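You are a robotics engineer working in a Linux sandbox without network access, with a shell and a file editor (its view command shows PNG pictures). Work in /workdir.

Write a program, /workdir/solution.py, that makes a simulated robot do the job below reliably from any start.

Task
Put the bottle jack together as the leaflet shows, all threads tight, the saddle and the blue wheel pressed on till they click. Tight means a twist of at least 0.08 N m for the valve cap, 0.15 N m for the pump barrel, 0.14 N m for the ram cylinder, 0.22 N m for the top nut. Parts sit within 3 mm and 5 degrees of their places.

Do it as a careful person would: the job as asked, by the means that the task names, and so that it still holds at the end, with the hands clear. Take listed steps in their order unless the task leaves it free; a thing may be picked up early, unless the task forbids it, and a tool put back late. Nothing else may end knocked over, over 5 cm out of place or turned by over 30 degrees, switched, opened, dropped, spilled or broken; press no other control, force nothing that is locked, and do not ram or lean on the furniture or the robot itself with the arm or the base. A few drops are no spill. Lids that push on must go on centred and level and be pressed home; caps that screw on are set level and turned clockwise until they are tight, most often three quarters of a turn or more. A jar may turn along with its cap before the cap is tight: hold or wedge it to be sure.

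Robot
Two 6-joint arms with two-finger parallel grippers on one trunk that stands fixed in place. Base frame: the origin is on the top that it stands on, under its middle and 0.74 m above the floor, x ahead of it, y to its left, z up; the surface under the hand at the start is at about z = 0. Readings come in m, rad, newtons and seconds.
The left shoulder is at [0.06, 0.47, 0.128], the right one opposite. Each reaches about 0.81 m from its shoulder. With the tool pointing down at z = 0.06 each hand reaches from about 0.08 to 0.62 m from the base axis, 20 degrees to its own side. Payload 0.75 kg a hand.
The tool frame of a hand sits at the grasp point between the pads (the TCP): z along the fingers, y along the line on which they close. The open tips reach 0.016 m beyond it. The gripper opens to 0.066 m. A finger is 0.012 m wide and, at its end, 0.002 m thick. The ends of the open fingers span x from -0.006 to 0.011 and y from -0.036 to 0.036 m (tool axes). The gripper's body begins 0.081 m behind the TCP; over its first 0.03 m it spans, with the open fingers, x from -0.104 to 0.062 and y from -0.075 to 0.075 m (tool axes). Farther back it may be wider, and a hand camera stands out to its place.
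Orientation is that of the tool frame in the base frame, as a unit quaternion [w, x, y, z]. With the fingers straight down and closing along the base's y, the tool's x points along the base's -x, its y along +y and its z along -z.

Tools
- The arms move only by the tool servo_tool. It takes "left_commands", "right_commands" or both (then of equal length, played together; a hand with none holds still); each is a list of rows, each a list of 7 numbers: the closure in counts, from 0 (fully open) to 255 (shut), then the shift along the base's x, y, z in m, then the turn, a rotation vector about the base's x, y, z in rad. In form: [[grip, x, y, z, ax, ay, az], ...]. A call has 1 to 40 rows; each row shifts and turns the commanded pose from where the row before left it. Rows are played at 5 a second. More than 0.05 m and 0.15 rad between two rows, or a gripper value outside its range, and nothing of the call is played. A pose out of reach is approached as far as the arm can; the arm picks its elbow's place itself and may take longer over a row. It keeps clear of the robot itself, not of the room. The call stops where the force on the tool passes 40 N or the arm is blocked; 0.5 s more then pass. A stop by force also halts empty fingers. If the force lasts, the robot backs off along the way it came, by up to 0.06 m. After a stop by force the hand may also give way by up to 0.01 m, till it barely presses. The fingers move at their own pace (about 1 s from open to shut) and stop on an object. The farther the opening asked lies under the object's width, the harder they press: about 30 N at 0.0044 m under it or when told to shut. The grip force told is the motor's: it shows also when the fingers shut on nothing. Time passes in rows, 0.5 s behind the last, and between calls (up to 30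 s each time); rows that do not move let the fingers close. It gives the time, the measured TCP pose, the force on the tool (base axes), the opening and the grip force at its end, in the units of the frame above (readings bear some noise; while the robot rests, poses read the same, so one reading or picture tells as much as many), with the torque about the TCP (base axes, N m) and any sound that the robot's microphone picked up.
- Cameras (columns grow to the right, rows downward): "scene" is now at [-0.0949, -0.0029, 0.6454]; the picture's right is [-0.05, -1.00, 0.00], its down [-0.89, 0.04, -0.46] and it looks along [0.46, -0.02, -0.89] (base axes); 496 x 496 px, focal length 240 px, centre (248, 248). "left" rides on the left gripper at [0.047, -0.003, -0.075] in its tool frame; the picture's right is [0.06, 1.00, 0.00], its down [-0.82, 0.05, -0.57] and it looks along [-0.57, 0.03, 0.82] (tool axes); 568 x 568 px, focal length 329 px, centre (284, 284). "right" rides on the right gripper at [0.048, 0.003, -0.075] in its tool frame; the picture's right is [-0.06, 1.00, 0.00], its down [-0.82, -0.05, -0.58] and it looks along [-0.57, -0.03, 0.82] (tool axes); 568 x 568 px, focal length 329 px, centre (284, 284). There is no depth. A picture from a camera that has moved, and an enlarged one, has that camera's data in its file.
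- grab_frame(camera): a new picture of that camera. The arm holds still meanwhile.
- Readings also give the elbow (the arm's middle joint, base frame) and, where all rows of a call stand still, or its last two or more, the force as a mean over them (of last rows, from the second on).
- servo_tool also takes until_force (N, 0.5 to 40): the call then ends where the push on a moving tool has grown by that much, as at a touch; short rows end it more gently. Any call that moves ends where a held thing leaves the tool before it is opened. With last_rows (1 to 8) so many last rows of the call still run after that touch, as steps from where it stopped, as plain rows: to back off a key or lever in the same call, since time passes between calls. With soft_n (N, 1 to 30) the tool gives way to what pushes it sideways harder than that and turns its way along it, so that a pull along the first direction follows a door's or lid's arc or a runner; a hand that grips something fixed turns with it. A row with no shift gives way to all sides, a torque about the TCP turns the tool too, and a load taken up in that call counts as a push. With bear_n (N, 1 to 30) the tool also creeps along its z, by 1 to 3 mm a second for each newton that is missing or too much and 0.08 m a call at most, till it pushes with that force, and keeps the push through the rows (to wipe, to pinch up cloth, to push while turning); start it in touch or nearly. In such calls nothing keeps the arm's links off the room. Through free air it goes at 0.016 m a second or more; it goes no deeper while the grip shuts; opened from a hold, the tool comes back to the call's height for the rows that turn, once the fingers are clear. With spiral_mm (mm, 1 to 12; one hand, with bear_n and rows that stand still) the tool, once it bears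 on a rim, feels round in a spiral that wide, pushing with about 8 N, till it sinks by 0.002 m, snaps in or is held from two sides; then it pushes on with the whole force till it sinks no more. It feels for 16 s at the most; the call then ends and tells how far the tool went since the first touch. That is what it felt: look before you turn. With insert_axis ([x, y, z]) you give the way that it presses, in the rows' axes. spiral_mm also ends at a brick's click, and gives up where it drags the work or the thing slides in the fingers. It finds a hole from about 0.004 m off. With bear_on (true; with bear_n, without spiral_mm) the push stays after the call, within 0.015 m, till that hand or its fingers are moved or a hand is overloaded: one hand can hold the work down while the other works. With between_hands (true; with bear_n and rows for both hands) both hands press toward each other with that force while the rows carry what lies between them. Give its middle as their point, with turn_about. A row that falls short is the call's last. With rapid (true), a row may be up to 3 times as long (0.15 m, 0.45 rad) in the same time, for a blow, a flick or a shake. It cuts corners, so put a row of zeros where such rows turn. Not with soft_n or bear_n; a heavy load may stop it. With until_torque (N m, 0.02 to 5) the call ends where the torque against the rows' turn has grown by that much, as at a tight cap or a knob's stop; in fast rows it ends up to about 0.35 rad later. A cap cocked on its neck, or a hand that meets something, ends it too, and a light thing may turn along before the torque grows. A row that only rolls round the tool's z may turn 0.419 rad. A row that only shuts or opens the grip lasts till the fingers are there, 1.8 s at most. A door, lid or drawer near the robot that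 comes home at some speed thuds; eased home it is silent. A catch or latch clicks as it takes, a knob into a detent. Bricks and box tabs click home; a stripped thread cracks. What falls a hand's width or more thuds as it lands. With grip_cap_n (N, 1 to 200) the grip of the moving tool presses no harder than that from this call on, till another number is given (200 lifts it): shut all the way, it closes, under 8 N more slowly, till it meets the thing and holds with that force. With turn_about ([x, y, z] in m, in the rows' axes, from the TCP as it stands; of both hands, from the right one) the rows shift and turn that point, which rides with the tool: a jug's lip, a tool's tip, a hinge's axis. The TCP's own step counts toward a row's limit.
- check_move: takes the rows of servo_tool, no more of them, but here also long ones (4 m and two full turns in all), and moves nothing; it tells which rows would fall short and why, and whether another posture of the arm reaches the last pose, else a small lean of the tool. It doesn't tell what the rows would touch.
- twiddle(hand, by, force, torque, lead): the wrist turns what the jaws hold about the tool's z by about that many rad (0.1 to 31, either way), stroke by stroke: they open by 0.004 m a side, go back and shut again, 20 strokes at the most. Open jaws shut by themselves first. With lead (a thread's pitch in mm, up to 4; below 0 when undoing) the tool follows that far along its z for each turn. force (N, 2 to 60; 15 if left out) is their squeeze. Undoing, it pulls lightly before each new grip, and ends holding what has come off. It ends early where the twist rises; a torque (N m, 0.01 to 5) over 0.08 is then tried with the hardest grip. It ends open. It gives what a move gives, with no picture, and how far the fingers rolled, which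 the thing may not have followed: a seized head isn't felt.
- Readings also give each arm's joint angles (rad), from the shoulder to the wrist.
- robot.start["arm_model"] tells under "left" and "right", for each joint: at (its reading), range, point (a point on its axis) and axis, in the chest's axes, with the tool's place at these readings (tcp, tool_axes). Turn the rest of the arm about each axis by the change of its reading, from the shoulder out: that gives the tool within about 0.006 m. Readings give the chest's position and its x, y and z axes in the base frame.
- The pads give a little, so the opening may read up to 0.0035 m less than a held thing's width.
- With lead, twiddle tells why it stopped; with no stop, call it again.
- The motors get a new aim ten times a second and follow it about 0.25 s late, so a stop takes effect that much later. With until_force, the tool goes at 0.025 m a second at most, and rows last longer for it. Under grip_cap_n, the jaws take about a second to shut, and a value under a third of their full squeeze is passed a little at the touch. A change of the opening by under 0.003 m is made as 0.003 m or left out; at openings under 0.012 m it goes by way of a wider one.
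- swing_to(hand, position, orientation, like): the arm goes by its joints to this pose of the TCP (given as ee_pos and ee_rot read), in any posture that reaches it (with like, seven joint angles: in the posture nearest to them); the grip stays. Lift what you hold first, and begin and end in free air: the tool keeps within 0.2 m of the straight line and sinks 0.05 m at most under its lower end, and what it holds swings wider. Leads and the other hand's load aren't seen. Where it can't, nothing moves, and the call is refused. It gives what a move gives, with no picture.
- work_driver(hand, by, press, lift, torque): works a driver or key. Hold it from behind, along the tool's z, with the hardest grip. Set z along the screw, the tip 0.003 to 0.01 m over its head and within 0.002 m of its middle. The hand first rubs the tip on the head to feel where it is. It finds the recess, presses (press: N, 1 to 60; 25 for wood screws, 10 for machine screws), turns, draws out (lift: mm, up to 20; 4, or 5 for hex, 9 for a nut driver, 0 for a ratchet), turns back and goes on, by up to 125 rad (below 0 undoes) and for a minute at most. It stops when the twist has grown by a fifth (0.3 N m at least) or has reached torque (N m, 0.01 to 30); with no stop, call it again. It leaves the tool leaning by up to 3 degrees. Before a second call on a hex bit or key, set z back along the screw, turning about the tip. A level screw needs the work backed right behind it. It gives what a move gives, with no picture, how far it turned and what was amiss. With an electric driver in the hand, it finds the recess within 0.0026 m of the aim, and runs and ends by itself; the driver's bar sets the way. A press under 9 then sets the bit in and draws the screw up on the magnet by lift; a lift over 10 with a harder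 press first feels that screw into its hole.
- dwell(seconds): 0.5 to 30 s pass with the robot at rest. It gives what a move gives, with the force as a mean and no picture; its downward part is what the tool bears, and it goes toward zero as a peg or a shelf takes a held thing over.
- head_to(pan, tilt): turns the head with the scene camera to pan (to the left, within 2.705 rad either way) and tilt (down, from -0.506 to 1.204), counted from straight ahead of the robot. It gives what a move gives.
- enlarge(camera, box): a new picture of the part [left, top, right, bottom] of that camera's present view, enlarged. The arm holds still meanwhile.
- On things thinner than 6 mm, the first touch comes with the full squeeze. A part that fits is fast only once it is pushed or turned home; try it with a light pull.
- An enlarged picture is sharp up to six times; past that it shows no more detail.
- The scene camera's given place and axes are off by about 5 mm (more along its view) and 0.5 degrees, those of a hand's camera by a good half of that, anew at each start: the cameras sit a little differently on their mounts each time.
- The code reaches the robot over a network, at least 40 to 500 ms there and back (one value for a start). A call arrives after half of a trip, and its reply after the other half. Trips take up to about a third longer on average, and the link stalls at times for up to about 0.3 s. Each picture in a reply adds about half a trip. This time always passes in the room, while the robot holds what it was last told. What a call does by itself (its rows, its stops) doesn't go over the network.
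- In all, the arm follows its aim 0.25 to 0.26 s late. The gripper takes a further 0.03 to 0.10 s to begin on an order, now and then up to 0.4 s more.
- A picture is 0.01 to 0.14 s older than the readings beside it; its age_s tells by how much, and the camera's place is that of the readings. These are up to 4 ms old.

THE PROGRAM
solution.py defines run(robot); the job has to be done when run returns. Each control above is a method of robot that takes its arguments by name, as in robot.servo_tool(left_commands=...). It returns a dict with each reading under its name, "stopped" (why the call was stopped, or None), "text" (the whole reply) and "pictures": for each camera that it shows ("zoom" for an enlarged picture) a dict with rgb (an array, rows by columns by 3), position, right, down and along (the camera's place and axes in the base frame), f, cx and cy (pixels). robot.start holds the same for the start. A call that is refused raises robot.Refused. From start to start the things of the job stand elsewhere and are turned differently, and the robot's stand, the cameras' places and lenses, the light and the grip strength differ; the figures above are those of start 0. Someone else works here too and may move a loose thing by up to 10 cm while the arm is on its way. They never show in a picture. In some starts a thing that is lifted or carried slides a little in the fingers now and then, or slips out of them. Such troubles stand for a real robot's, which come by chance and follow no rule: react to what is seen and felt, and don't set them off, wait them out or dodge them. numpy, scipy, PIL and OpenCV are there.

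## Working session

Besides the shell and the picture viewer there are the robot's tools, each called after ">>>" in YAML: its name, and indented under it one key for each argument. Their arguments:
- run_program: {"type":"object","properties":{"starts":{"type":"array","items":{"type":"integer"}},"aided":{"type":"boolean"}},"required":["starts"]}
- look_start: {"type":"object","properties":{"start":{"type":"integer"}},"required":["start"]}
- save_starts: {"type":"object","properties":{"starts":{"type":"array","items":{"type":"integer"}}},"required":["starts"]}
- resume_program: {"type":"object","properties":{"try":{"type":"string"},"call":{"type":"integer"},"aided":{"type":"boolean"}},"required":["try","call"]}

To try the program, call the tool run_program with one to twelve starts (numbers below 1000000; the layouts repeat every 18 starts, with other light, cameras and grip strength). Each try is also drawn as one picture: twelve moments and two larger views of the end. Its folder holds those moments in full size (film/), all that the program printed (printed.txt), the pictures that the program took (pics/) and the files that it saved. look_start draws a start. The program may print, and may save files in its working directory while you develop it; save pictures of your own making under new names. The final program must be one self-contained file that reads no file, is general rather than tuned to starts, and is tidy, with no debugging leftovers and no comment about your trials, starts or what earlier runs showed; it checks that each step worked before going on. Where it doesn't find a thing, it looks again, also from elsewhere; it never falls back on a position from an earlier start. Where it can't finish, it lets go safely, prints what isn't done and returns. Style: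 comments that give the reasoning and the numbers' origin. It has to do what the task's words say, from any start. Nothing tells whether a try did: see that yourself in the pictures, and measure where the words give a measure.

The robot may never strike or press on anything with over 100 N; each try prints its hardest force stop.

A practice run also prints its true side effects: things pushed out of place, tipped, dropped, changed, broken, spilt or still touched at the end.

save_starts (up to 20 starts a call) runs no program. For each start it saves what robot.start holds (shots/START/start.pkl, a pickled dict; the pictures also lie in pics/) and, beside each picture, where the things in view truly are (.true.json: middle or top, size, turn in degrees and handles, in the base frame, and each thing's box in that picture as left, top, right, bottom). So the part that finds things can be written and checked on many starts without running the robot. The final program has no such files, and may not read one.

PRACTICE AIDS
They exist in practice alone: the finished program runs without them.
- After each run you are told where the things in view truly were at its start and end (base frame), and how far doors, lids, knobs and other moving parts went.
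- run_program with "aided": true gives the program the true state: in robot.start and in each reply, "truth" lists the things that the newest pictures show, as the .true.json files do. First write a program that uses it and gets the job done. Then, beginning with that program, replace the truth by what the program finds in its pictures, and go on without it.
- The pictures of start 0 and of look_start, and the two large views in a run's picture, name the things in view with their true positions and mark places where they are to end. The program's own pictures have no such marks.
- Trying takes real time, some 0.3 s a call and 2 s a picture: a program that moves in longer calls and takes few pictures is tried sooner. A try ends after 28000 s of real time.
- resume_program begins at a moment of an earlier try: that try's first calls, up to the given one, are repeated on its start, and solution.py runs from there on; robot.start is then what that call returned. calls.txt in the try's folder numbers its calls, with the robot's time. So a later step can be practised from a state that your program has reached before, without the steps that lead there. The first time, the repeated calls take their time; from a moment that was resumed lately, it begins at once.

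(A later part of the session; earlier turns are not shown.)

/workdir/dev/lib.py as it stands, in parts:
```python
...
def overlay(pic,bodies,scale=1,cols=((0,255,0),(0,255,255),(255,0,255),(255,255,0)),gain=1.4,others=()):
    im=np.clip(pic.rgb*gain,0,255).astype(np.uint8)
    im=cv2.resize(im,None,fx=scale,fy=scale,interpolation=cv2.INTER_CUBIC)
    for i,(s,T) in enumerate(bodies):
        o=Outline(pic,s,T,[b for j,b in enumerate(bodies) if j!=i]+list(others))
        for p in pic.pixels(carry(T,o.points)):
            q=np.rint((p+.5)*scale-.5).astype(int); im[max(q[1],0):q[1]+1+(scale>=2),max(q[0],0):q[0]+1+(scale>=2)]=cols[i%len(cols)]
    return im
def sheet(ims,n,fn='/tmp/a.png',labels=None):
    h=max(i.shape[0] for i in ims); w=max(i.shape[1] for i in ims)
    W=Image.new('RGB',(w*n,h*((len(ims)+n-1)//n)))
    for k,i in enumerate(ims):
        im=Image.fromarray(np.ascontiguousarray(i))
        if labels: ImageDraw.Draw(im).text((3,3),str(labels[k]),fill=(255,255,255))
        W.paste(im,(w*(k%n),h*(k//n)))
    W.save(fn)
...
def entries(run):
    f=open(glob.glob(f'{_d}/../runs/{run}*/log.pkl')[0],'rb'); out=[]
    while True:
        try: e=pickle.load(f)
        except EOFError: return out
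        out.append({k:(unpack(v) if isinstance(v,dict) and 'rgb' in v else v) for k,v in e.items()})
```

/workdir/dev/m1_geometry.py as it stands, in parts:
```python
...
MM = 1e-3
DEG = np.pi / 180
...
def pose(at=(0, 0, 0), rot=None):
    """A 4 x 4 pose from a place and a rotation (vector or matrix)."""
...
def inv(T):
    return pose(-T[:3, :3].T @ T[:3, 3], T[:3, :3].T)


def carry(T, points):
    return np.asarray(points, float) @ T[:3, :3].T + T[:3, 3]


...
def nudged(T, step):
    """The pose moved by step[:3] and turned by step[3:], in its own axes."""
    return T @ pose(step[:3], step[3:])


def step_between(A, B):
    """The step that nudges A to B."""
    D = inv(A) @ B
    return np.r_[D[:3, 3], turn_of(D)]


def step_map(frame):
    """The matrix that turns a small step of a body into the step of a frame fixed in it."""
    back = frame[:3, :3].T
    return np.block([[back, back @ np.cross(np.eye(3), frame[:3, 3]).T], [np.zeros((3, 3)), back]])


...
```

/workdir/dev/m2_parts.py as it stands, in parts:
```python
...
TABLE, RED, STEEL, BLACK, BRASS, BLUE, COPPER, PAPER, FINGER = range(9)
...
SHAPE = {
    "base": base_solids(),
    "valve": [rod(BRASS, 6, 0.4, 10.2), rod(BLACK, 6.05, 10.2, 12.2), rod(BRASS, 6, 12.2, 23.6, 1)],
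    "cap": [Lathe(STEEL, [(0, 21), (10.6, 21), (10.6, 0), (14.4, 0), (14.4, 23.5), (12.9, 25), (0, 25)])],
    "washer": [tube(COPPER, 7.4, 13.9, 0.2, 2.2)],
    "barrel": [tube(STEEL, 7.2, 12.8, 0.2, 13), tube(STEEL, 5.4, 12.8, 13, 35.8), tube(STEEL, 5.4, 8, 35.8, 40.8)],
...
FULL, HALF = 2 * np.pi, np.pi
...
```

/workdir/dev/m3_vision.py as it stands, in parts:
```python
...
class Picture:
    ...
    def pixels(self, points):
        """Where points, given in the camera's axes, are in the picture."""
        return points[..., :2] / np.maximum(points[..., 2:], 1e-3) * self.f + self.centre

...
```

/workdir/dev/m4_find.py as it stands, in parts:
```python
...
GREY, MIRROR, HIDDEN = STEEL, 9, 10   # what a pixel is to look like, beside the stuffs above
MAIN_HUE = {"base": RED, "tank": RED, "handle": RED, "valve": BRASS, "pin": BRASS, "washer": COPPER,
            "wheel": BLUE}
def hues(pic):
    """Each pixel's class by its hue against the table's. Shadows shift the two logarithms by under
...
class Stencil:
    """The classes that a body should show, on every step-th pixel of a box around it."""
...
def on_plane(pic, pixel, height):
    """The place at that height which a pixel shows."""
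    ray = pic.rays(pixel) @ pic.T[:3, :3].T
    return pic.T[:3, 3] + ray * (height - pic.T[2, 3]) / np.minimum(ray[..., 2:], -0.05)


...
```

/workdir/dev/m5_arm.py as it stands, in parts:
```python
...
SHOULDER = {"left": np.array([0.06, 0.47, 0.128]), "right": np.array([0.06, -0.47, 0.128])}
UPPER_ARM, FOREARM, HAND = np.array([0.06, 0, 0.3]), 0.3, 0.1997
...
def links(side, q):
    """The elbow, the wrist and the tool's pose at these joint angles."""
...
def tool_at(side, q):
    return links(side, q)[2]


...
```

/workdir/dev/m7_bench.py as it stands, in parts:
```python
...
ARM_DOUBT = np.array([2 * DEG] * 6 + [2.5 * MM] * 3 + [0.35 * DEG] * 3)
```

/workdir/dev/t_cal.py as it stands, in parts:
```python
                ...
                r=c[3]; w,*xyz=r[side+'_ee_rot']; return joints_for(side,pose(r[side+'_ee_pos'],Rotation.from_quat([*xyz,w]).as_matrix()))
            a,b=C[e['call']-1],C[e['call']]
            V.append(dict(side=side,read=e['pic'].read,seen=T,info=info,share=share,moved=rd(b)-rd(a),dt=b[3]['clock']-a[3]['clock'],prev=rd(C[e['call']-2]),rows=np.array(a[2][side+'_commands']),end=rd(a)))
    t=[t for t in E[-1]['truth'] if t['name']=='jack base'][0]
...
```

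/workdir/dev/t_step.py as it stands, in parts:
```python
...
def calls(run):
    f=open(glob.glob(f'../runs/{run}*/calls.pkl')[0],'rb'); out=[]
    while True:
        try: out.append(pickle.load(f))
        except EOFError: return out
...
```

```bash
cd /workdir/dev && export OMP_NUM_THREADS=1 && python3 - <<'F'
import pickle
f=open('../runs/040_start23/calls.pkl','rb')
for i in range(14):
    c=pickle.load(f); print(c[0],c[1],list(c[3].keys())[:6], c[3].get('clock'))
F
sed -i "s/a,b=C\[e\['call'\]-1\],C\[e\['call'\]\]/a=C[e['call']-1]; pv=[C[k] for k in range(e['call']-2,0,-1) if side+'_ee_rot' in C[k][3]][0]/; s/moved=rd(b)-rd(a),dt=b\[3\]\['clock'\]-a\[3\]\['clock'\],prev=rd(C\[e\['call'\]-2\])/moved=e['pic'].read-rd(a),dt=0,prev=rd(pv)/" t_cal.py && python3 t_cal.py; ls ../runs/040_start23/pics | head -30 | tr '\n' ' '; cat ../runs/040_start23/pics/*left*.json | tail -c 600
```

```text
1 servo_tool ['stopped', 'clock', 'left_ee_pos', 'left_ee_rot', 'left_force', 'left_moment'] 2.2
2 servo_tool ['stopped', 'clock', 'left_ee_pos', 'left_ee_rot', 'left_force', 'left_moment'] 4.3
3 head_to ['stopped', 'clock', 'left_ee_pos', 'left_ee_rot', 'left_force', 'left_moment'] 5.4
4 grab_frame ['stopped', 'taken'] None
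5 enlarge ['stopped', '4.47 times; it has an f, cx and cy of its own'] None
6 enlarge ['stopped', '4.47 times; it has an f, cx and cy of its own'] None
7 enlarge ['stopped', '4.47 times; it has an f, cx and cy of its own'] None
8 enlarge ['stopped', '4.47 times; it has an f, cx and cy of its own'] None
9 enlarge ['stopped', '4.47 times; it has an f, cx and cy of its own'] None
10 enlarge ['stopped', '4.47 times; it has an f, cx and cy of its own'] None
11 enlarge ['stopped', '4.47 times; it has an f, cx and cy of its own'] None
12 servo_tool ['stopped', 'clock', 'left_ee_pos', 'left_ee_rot', 'left_force', 'left_moment'] 20.9
13 grab_frame ['stopped', 'taken'] None
14 servo_tool ['stopped', 'clock', 'left_ee_pos', 'left_ee_rot', 'left_force', 'left_moment'] 23.5
20 dt 0.00 moved mrad rms [1.61 3.64 6.26 3.71 3.56 4.59] max [ 3.09  8.99 15.55 11.35  8.98 14.83]
22 dt 0.00 moved mrad rms [3.41 3.44 7.   8.94 4.46 9.06] max [ 7.5   8.94 14.32 25.79  8.83 23.08]
23 dt 0.00 moved mrad rms [2.05 6.01 9.85 2.72 3.94 4.18] max [ 4.5  14.8  25.19  5.05 10.76  8.33]
24 dt 0.00 moved mrad rms [2.79 3.46 6.4  2.77 3.71 4.49] max [ 6.36  9.01 18.77  9.04  9.47 13.3 ]
26 dt 0.00 moved mrad rms [2.42 4.37 6.91 5.26 4.67 3.87] max [ 4.46  8.93 17.48 12.39  7.64 12.02]
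27 dt 0.00 moved mrad rms [1.78 4.68 9.46 2.47 4.13 3.81] max [ 3.22 15.11 30.88  7.7  11.93 10.83]
28 dt 0.00 moved mrad rms [2.49 4.68 8.18 2.71 3.44 4.53] max [ 5.62 11.1  20.2   5.48  8.4  10.15]
29 dt 0.00 moved mrad rms [1.52 4.82 7.96 4.49 4.51 5.82] max [ 2.63 11.38 19.02 11.49  8.12 13.39]
31 dt 0.00 moved mrad rms [2.88 4.86 9.09 2.2  4.41 3.18] max [ 8.65 13.85 26.43  4.78 10.18  5.74]
33 dt 0.00 moved mrad rms [1.94 2.46 3.85 3.39 1.39 4.23] max [ 4.4   4.63  6.47  8.    2.73 10.26]
34 dt 0.00 moved mrad rms [1.57 4.82 9.01 5.19 4.27 6.13] max [ 3.06 12.75 22.73 14.81 10.97 14.13]
35 dt 0.00 moved mrad rms [1.89 3.93 6.61 1.69 2.77 3.23] max [ 3.38 12.87 22.49  5.46  7.83  8.04]
000_left.json 000_left.png 000_right.json 000_right.png 000_scene.json 000_scene.png 005_scene.json 005_scene.png 006_zoom.json 006_zoom.png 007_zoom.json 007_zoom.png 008_zoom.json 008_zoom.png 009_zoom.json 009_zoom.png 010_zoom.json 010_zoom.png 011_zoom.json 011_zoom.png 012_zoom.json 012_zoom.png 015_left.json 015_left.png 017_left.json 017_left.png 020_left.json 020_left.png 022_left.json 022_left.png tion": [0.2474, 0.0077, 0.2539], "right": [0.6962, -0.7115, -0.0954], "down": [-0.5596, -0.6212, 0.5486], "along": [-0.4496, -0.3285, -0.8307], "f": 329.1, "cx": 284.0, "cy": 284.0, "age_s": 0.041}{"position": [0.3264, -0.0151, 0.2042], "right": [-0.0123, -0.9979, 0.0634], "down": [-0.5871, 0.0585, 0.8073], "along": [-0.8094, -0.0273, -0.5866], "f": 329.1, "cx": 284.0, "cy": 284.0, "age_s": 0.019}{"position": [0.2569, 0.1549, 0.212], "right": [0.2749, -0.7649, 0.5826], "down": [-0.8051, 0.1481, 0.5743], "along": [-0.5256, -0.6269, -0.5751], "f": 329.1, "cx": 284.0, "cy": 284.0, "age_s": 0.044}
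```

```bash
cd /workdir/dev && export OMP_NUM_THREADS=1 && cat > t_cal2.py <<'F'
from lib import *
D=pickle.load(open('cal.pkl','rb'))
def torque(side,q):
    def U(q):
        e,w,T=links(side,q); return 9.8*(1.0*e[2]+0.6*w[2]+0.9*(T[:3,3]-T[:3,2]*0.11-T[:3,0]*0.01)[2])
    return -np.array([(U(q+1e-5*e)-U(q))/1e-5 for e in np.eye(6)])
def solve(d,extra):
    V=d['V']
    for v in V:
        if 'W' not in v:
            floor=step_map(inv(v['seen']))@np.diag([0.3*MM]*3+[0.0012]*3)
            v['W']=np.linalg.cholesky(np.linalg.inv(np.linalg.inv(v['info'])+floor@floor.T)).T; v['tau']=torque(v['side'],v['read'])
    ex={'moved':[.3],'comp':[.004,.004,.01,.01,.01],'sign':[.003]*5,'dir':[.003]*6,'scale':[.01]*6,'depth':[.01]}
    doubt=np.r_[ARM_DOUBT,ARM_DOUBT,[.1,.1,1],*[ex[k] for k in extra]]
    def res(x0):
        x=x0*doubt; B=nudged(d['base'],[x[24],x[25],0,0,0,x[26]]); out=[]
        P={};i=27
        for k in extra: P[k]=x[i:i+len(ex[k])]; i+=len(ex[k])
        for v in V:
            e=x[:12] if v['side']=='left' else x[12:24]; q=v['read']+e[:6]; seen=v['seen']
            if 'moved' in P: q=q-P['moved']*v['moved']
            if 'comp' in P: q=q+np.r_[0,P['comp']]*v['tau']
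            if 'sign' in P: q=q+np.r_[0,P['sign']]*np.tanh(v['tau']/.05)
            if 'dir' in P: q=q-P['dir']*np.tanh((v['read']-v['prev'])/.02)
            if 'scale' in P: q=q+P['scale']*v['read']
            if 'depth' in P: seen=pose(seen[:3,3]*(1+P['depth']),seen[:3,:3])
            out.append(v['W']@step_between(seen,inv(tool_at(v['side'],q)@nudged(d['told'][v['side']],e[6:]))@B))
        return np.concatenate(out+[x0])
    r=least_squares(res,np.zeros(len(doubt)),method='lm'); return 2*r.cost,r.x*doubt,r.fun
if __name__=='__main__':
  for extra in ([],['moved'],['comp'],['sign'],['dir'],['scale'],['depth']):
    R=[solve(d,extra) for d in D.values()]
    X=np.array([r[1] for r in R])
    print(extra,[round(r[0]) for r in R],'base rms',np.sqrt(np.mean(X[:,24:27]**2,0))*[1e3,1e3,1/DEG]); 
    if extra: print('    mean',X[:,27:].mean(0)*1e3,'sd',X[:,27:].std(0)*1e3)
F
python3 t_cal2.py
```

```text
[] [78, 147, 242, 95, 121, 79, 90, 138, 137, 191, 103, 223] base rms [2.77 2.84 0.62]
['moved'] [77, 127, 234, 93, 99, 78, 87, 138, 132, 170, 103, 222] base rms [2.84 2.81 0.63]
    mean [206.68] sd [340.75]
['comp'] [67, 127, 187, 70, 93, 70, 81, 126, 106, 156, 86, 169] base rms [2.84 2.91 0.65]
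    mean [ 0.1  -1.8  -0.6   0.83 -1.24] sd [0.39 1.89 3.86 5.12 4.93]
['sign'] [72, 140, 232, 77, 115, 70, 85, 129, 121, 186, 90, 174] base rms [2.78 2.79 0.62]
    mean [ 0.01  0.02 -0.18 -0.36 -0.29] sd [0.07 0.08 1.3  0.95 0.58]
['dir'] [66, 121, 222, 79, 97, 71, 81, 116, 129, 155, 94, 186] base rms [2.74 2.89 0.63]
    mean [-0.07 -0.39 -0.33  0.06 -0.22 -0.16] sd [0.49 0.52 0.38 0.77 0.69 0.78]
['scale'] [62, 104, 193, 74, 92, 68, 77, 114, 103, 166, 95, 156] base rms [2.77 3.   0.65]
    mean [1.91 4.11 2.9  0.05 1.26 0.01] sd [3.98 5.26 3.63 2.21 2.48 0.33]
['depth'] [78, 146, 241, 95, 121, 76, 88, 137, 137, 191, 101, 222] base rms [2.77 2.83 0.61]
    mean [0.73] sd [3.77]
```

```bash
cd /workdir/dev && export OMP_NUM_THREADS=1 && cat > t_cal3.py <<'F'
from t_cal2 import *
ims=[];L=[]
for s in ('23','35','33'):
    d=D[s]; c,x,f=solve(d,[]); n=len(d['V']); per=(f[:6*n].reshape(n,6)**2).sum(1); print(s,per.round(), 'prior',(f[6*n:]**2).sum().round())
    E=[e for e in entries('040_start'+s) if e['text'].startswith('view') and float(e['text'].split()[2])>=.5]
    B=nudged(d['base'],[x[24],x[25],0,0,0,x[26]])
    for k in np.argsort(-per)[:2]:
        v=d['V'][k]; e=x[:12] if v['side']=='left' else x[12:24]
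        P=inv(tool_at(v['side'],v['read']+e[:6])@nudged(d['told'][v['side']],e[6:]))@B
        print('   ',k,round(v['share'],2),step_between(v['seen'],P)*([1e3]*3+[1/DEG]*3),v['moved']*1e3)
        pic=E[k]['pic']; im=overlay(pic,[(SHAPE['base'],v['seen'])],scale=2); c=(pic.pixels(carry(P,[0,0,.03]))*2).astype(int); c=np.clip(c,310,1136-310)
        ims.append(im[c[1]-310:c[1]+310,c[0]-310:c[0]+310]); L.append((s,k))
sheet(ims,3,labels=L)
F
python3 t_cal3.py
```

```text
23 [ 6.  6. 42. 50. 26. 21. 18. 14. 10.  5.  6.  8. 17.] prior 14.0
    3 0.63 [-0.53  2.04  0.73  0.9   0.49 -0.14] [-1.4  -4.35  0.55  5.05  1.45 -6.08]
    2 0.64 [ 2.18  0.07 -0.53  0.49 -0.61 -0.25] [ 2.08 -1.81  1.1   0.34 -0.16 -1.78]
35 [15. 23.  8. 17. 19. 18.  5. 14.  6. 16. 23. 25.  5. 17.] prior 12.0
    11 0.74 [-1.09 -0.8   0.6  -0.19  0.39  0.05] [-0.42  1.93 -1.44 -0.85 -1.37 -2.73]
    10 0.67 [-0.15  0.08 -1.52  0.13  0.24  0.16] [ 2.26  0.34 -1.02  0.02 -0.1   1.58]
33 [10. 15. 18. 13. 18.  8. 11. 22. 15. 26. 11.  2.  9.  5.] prior 10.0
    9 0.7 [-0.69 -0.36 -0.86 -0.12  0.47  0.02] [-2.1   0.13 -1.17  8.   -2.25 -4.95]
    7 0.61 [-0.07 -0.82  0.99 -0.27  0.2  -0.25] [-0.59  3.25 -4.92  3.09  1.78 -2.57]
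```

View /tmp/a.png

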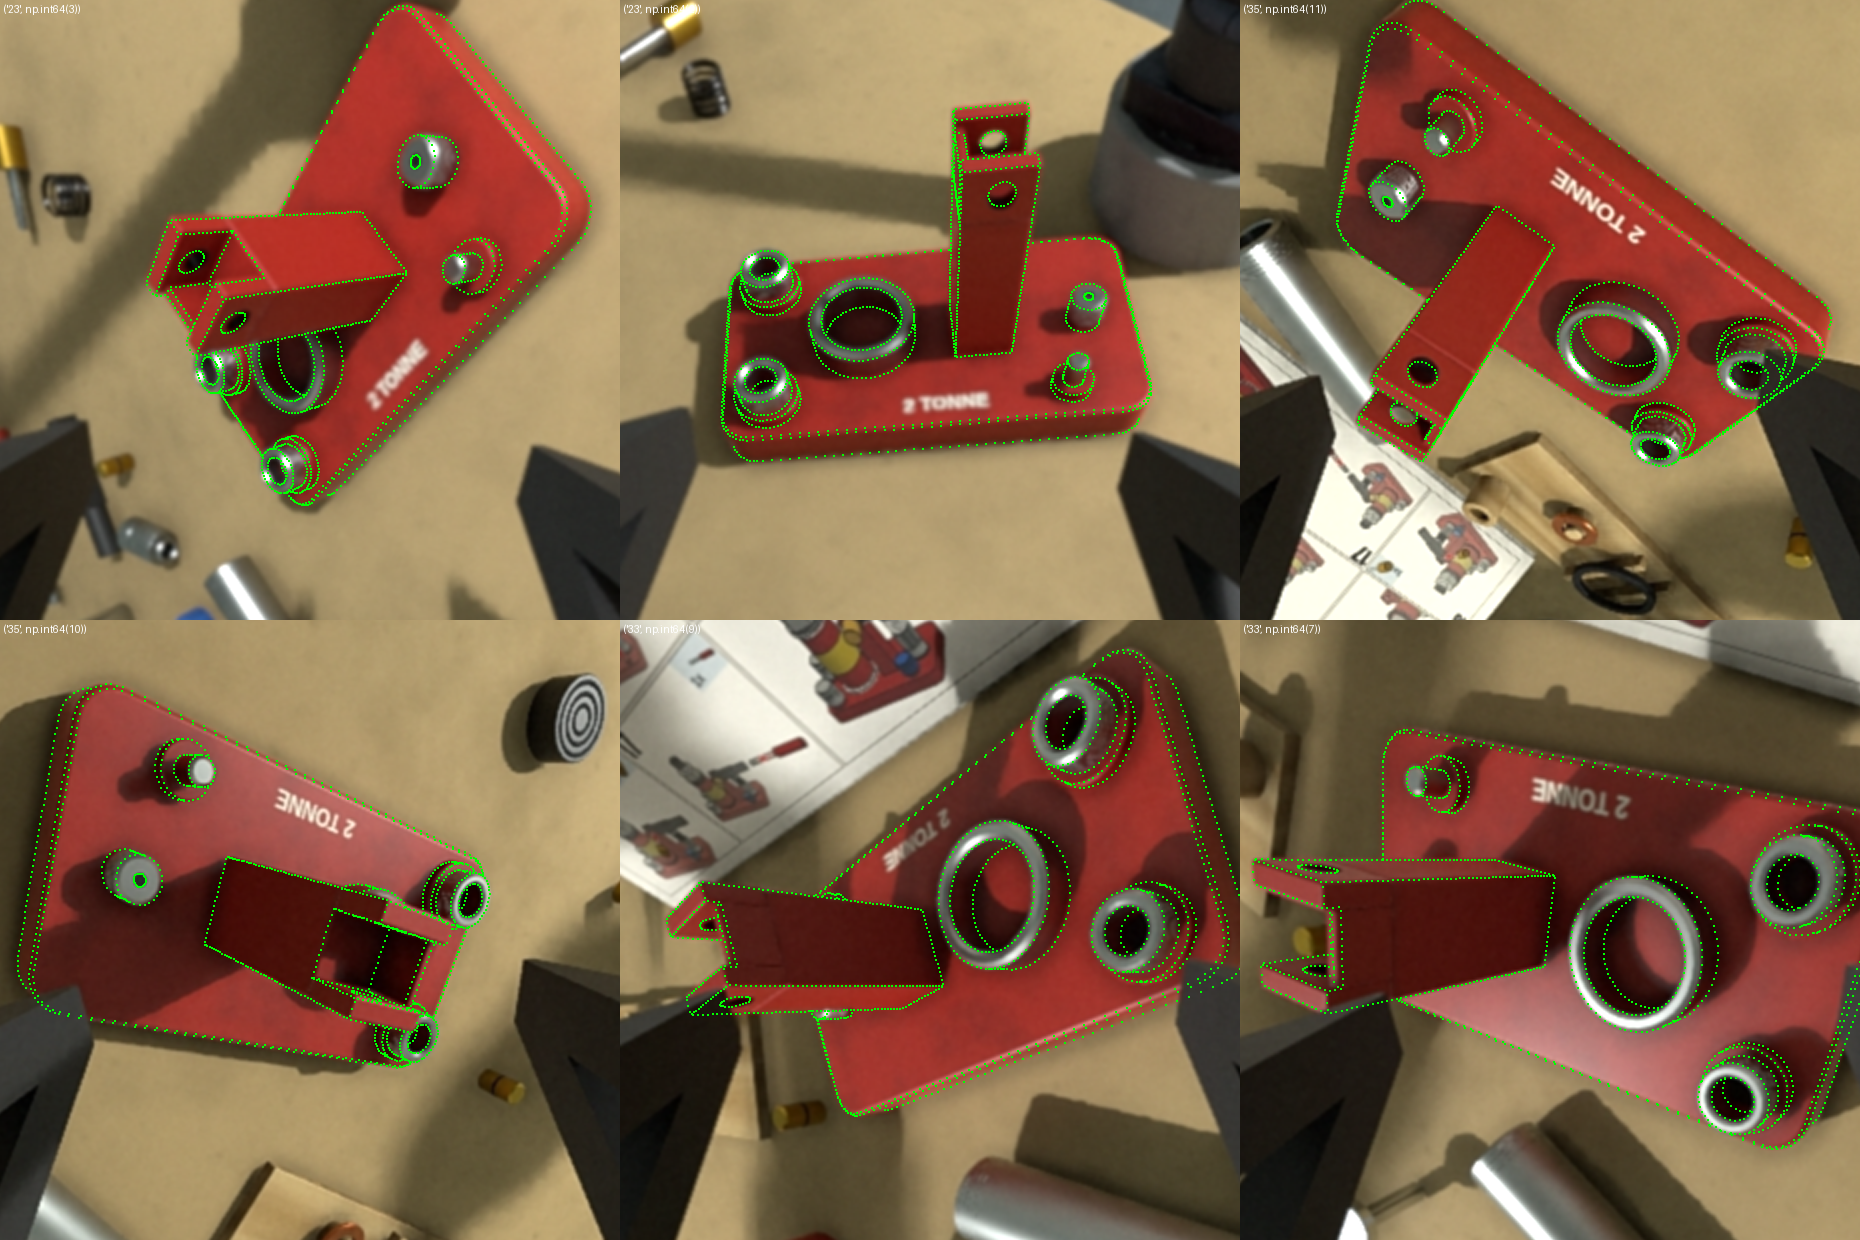

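```bash
cd /workdir/dev && export OMP_NUM_THREADS=1 && cat > t_cal4.py <<'F'
from t_cal2 import *
EX={'twist':[.02],'len':[.002]*4,'mountpos':[.003]*3,'mounttilt':[.01]*2,'axes':[.01]*5,'lat':[.002]*3,'sin':[.01]*12,'scale':[.02]*6,'comp':[.004,.004,.02,.02,.02],'toolrot':[.01]*2,'fscale':[.01]}
def fk(side,q,P):
    g=lambda k:P.get(k,np.zeros(len(EX[k])))
    L=g('len'); A=g('axes'); la=g('lat')
    if 'sin' in P: q=q+P['sin'][:6]*np.sin(q)+P['sin'][6:]*np.cos(q)
    q=q*(1+g('scale'))
    T=pose(SHOULDER[side]+g('mountpos'),np.r_[g('mounttilt'),0])@pose(rot=Z*q[0])@pose((la[0],la[1],0),X*A[0])@pose(rot=Y*q[1])@pose(rot=Z*g('twist')[0])
    T=T@pose(UPPER_ARM+[L[0],0,L[1]],X*A[1])@pose(rot=Y*q[2])@pose(Z*(FOREARM+L[2]),X*A[2])@pose(rot=Z*q[3])@pose(X*la[2],X*A[3])@pose(rot=Y*q[4])@pose(Z*(HAND+L[3]),X*A[4])@pose(rot=Z*q[5])
    return T@pose(rot=np.r_[g('toolrot'),0])
def solve2(d,extra):
    V=d['V']; n=12+sum(len(EX[k]) for k in extra); one=np.r_[ARM_DOUBT,*[EX[k] for k in extra]]
    doubt=np.r_[one,one,.1,.1,1]
    def res(x0):
        x=x0*doubt; B=nudged(d['base'],[x[-3],x[-2],0,0,0,x[-1]]); out=[]
        for v in V:
            e=x[:n] if v['side']=='left' else x[n:2*n]; P={};i=12
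            for k in extra: P[k]=e[i:i+len(EX[k])]; i+=len(EX[k])
            q=v['read']+e[:6]
            if 'comp' in P: q=q+np.r_[0,P['comp']]*v['tau']
            out.append(v['W']@step_between(v['seen'],inv(fk(v['side'],q,P)@nudged(d['told'][v['side']],e[6:12]))@B))
        return np.concatenate(out+[x0])
    r=least_squares(res,np.zeros(len(doubt)),method='lm',max_nfev=400); return 2*r.cost,r.x*doubt,n
if __name__=='__main__':
  keys=['22','23','29','33','35','20']
  for k in keys: solve(D[k],[])
  for extra in sys.argv[1:]:
    extra=extra.split(',')
    R=[solve2(D[k],extra) for k in keys]; X_=np.array([r[1] for r in R]); n=R[0][2]
    print(extra,[round(r[0]) for r in R],'base rms',np.sqrt(np.mean(X_[:,-3:]**2,0))*[1e3,1e3,1/DEG], 'rms',np.sqrt(np.mean(np.r_[X_[:,12:n],X_[:,n+12:2*n]]**2,0))*1e3,flush=True)
F
python3 t_cal4.py twist len mountpos mounttilt axes lat sin scale comp toolrot
```

```text
['twist'] [140, 205, 125, 190, 222, 66] base rms [2.94 2.75 0.78] rms [4.45]
['len'] [87, 223, 98, 138, 146, 71] base rms [3.05 4.39 0.72] rms [0.28 1.46 1.45 1.4 ]
['mountpos'] [69, 205, 81, 129, 127, 68] base rms [3.24 3.58 0.72] rms [0.19 1.89 1.89]
['mounttilt'] [105, 140, 93, 95, 70, 51] base rms [3.17 2.91 0.63] rms [6.01 7.04]
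['axes'] [117, 110, 102, 136, 162, 60] base rms [3.07 2.82 0.74] rms [5.22 2.79 3.19 2.57 4.93]
['lat'] [85, 189, 87, 128, 146, 61] base rms [2.81 3.75 0.67] rms [2.48 1.45 0.66]
['sin'] [91, 127, 90, 122, 137, 55] base rms [3.33 3.29 0.76] rms [5.3  8.13 7.03 3.01 5.71 1.57 7.33 7.71 5.5  6.2  3.77 1.35]
['scale'] [93, 159, 102, 138, 148, 59] base rms [3.19 3.26 0.78] rms [ 7.24 11.02  7.18  4.45  4.18  0.71]
['comp'] [124, 178, 115, 129, 167, 61] base rms [3.34 2.96 0.76] rms [ 0.55  3.06  5.    6.72 10.96]
['toolrot'] [146, 241, 138, 191, 222, 76] base rms [2.96 2.77 0.7 ] rms [2.53 2.1 ]
```

```bash
cd /workdir/dev && export OMP_NUM_THREADS=1 && python3 t_cal4.py mounttilt,mountpos mounttilt,mountpos,twist mounttilt,mountpos,len mounttilt,mountpos,axes mounttilt,mountpos,comp; python3 - <<'F'
from t_cal4 import *
for k in D:
    solve(D[k],[]); c,x,n=solve2(D[k],['mounttilt','mountpos'])
    print(k,round(c),'L off',x[:6]/DEG,'tilt',x[12:14]/DEG,x[14:17]*1e3,'| R off',x[n:n+6]/DEG,x[n+12:n+14]/DEG,x[n+14:n+17]*1e3)
F
```

```text
['mounttilt', 'mountpos'] [46, 108, 49, 75, 47, 37] base rms [3.23 3.53 0.61] rms [6.44 6.64 0.19 1.46 1.63]
['mounttilt', 'mountpos', 'twist'] [45, 107, 45, 68, 44, 33] base rms [3.24 3.48 0.64] rms [6.56 6.35 0.2  1.38 1.58 2.22]
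['mounttilt', 'mountpos', 'len'] [45, 102, 47, 71, 44, 30] base rms [3.69 3.67 0.62] rms [6.29 6.6  0.19 1.31 1.86 0.15 0.52 0.68 0.97]
['mounttilt', 'mountpos', 'axes'] [42, 87, 42, 56, 39, 32] base rms [3.33 3.4  0.67] rms [6.99 6.09 0.19 1.15 1.5  3.24 1.43 2.07 2.33 4.01]
['mounttilt', 'mountpos', 'comp'] [42, 85, 46, 56, 43, 28] base rms [2.8  3.51 0.64] rms [ 5.37  6.08  0.18  1.14  2.    0.44  1.31  2.57  4.23 10.67]
20 37 L off [ 0.26  0.34  0.2  -0.54 -0.81  2.98] tilt [-0.53 -0.18] [ 0.01  0.66 -0.78] | R off [-0.22  0.5  -0.18  0.74 -0.82  1.8 ] [ 0.23 -0.35] [-0.01 -0.66 -1.54]
22 46 L off [ 0.13  0.07 -0.19 -1.39  0.52  4.01] tilt [-0.2   0.18] [-0.05  1.73 -0.1 ] | R off [-0.53  0.34 -0.15  1.28  2.17  0.21] [ 0.24 -0.24] [ 0.06 -1.73 -2.75]
23 108 L off [ 2.03  0.47 -0.53 -3.62  3.49 -1.27] tilt [-0.75  0.6 ] [ 0.38  1.41 -0.84] | R off [ 0.74  0.47 -0.41  0.14 -0.44  0.99] [-0.   -0.43] [-0.38 -1.41 -1.87]
24 37 L off [ 0.06  0.45 -0.11  1.88  1.7  -0.51] tilt [-0.17 -0.1 ] [ 0.13 -0.99  0.42] | R off [ 0.86  0.43 -0.07 -1.03 -0.56  1.25] [ 0.02 -0.41] [-0.13  0.98 -1.68]
26 35 L off [ 0.4  -0.01  0.21 -0.85  0.67 -1.3 ] tilt [-0.14  0.03] [-0.01  1.97 -0.07] | R off [-0.49 -0.58  0.73  1.77 -0.7  -4.34] [0.17 0.25] [ 0.01 -1.97 -1.17]
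27 39 L off [ 0.27  0.84  0.49 -2.6  -3.02 -0.89] tilt [-0.59 -0.55] [-0.03  0.92  1.06] | R off [-0.47 -0.07  0.16 -0.72  0.87  1.51] [ 0.09 -0.02] [ 0.03 -0.92 -1.66]
28 51 L off [-0.23  0.41  0.19  0.03 -2.13  3.47] tilt [-0.35 -0.29] [-0.15  1.07 -0.21] | R off [-0.85  0.13 -0.09  1.3  -0.23 -0.92] [ 0.13 -0.05] [ 0.15 -1.07 -1.73]
29 49 L off [ 1.29 -0.03  0.08 -2.57  1.8   4.01] tilt [-0.33  0.17] [0.14 1.59 0.07] | R off [-0.29  0.24  0.03  2.37 -0.03 -2.69] [ 0.28 -0.33] [-0.14 -1.59 -2.58]
31 58 L off [-0.44  0.7   0.09  1.61 -0.47 -0.07] tilt [-0.32 -0.43] [ 0.04 -2.73 -0.11] | R off [ 0.75 -0.23  0.21 -2.69 -0.39  1.25] [-0.1   0.09] [-0.04  2.73 -2.65]
33 75 L off [-1.17  0.57  0.29  1.97 -2.93  0.34] tilt [ 0.06 -0.55] [-0.2  -2.11  0.92] | R off [-0.28 -0.4  -0.28 -1.87  1.68 -0.5 ] [-0.62  0.34] [ 0.2   2.11 -1.28]
34 50 L off [-0.73  0.52  0.38  2.46  0.01 -0.64] tilt [-0.04 -0.51] [-0.18  0.    0.55] | R off [-0.59  0.02  0.5   2.28  0.09 -1.32] [ 0.37 -0.07] [ 0.18 -0.   -1.44]
35 47 L off [ 0.15 -0.05 -0.61 -0.88 -0.49 -0.63] tilt [-0.24  0.42] [-0.01  0.56 -1.16] | R off [-0.23 -0.4  -0.21  0.57 -0.89 -0.72] [0.12 0.45] [ 0.01 -0.56 -2.54]
```

```bash
cd /workdir/dev && export OMP_NUM_THREADS=1 && cat > t_sv4.py <<'F'
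from lib import *
e=entries('040_start34')[0]; pic=e['close']
im=np.clip(pic.rgb*2.2,0,255).astype(np.uint8)
for y in (.47,-.47):
    for r,z,c in ((.112,0,(0,255,0)),(.10,0,(255,255,0)),(.075,.045,(0,255,255)),(.05,.1,(255,0,255))):
        a=np.linspace(0,FULL,150); P=np.c_[.06+r*np.cos(a),y+r*np.sin(a),0*a+z]
        for p in pic.pixels(carry(inv(pic.T),P)): cv2.circle(im,tuple(int(v) for v in p),1,c,-1)
e2=[x for x in entries('040_start23') if x['text'].startswith('view')][2]['pic']
sheet([im[540:992,0:560],im[540:992,1424:],cv2.resize(np.clip(e2.rgb*2,0,255).astype(np.uint8)[0:226,288:568],None,fx=2,fy=2)],3)
print(on_plane(pic,np.array([[1582.,690],[1590,745],[1660,812],[1610,605],[420,720],[428,680],[400,605]]),0))
st={}
for d in sorted(glob.glob('../runs/040_*')):
    s=d[-2:]; e=entries(os.path.basename(d))[0]; pic=e['close']; H=hues(pic)
    table=np.median(pic.rgb[::4,::4,1][(H==TABLE)[::4,::4]&(pic.rgb[::4,::4,1]>35)])
    for k,T,sc in e['things']:
        if MAIN_HUE.get(k,GREY)==GREY and not (s=='26' and k in('cap','saddle','spring')) and not (s=='22' and k=='ram'):
            S=Stencil(pic,SHAPE[k],inv(pic.T)@T); r,c=np.nonzero(S.body&(S.look==GREY)); r=(r+S.corner[1])*S.step; c=(c+S.corner[0])*S.step
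            g=pic.rgb[r,c,1][H[r,c]==GREY]; st.setdefault(k,[]).append((np.median(g)/table,np.mean(H[r,c]==GREY),sc))
for k,v in st.items(): v=np.array(v); print(k,'bright',np.sort(v[:,0])[[0,1,len(v)//2,-2,-1]],'grey share',np.sort(v[:,1])[[0,len(v)//2]],'score',np.sort(v[:,2])[[0,len(v)//2]])
F
python3 t_sv4.py
```

```text
[[ 0.11 -0.39  0.  ]
 [ 0.07 -0.38  0.  ]
 [ 0.03 -0.42  0.  ]
 [ 0.17 -0.43  0.  ]
 [ 0.09  0.37  0.  ]
 [ 0.11  0.37  0.  ]
 [ 0.17  0.41  0.  ]]
cap bright [0.64 0.71 0.77 0.87 0.88] grey share [0.98 1.  ] score [0.84 0.93]
barrel bright [0.54 0.56 0.71 0.75 0.79] grey share [0.96 0.99] score [0.82 0.95]
plunger bright [0.85 0.94 1.   1.05 1.13] grey share [1. 1.] score [0.86 0.91]
saddle bright [0.26 0.27 0.3  0.33 0.34] grey share [0.81 0.85] score [0.85 0.9 ]
cylinder bright [0.7  0.76 0.84 0.91 0.94] grey share [0.98 1.  ] score [0.71 0.95]
ram bright [0.72 0.73 0.75 0.77 0.81] grey share [0.94 1.  ] score [0.82 0.88]
lever bright [0.27 0.28 0.31 0.33 0.34] grey share [0.76 0.89] score [0.84 0.93]
nut bright [0.69 0.7  0.78 0.85 0.86] grey share [0.84 0.91] score [0.85 0.92]
seal bright [0.12 0.13 0.22 0.28 0.29] grey share [0.51 0.67] score [0.71 0.83]
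spring bright [0.08 0.15 0.21 0.26 0.3 ] grey share [0.47 0.62] score [0.61 0.78]
```

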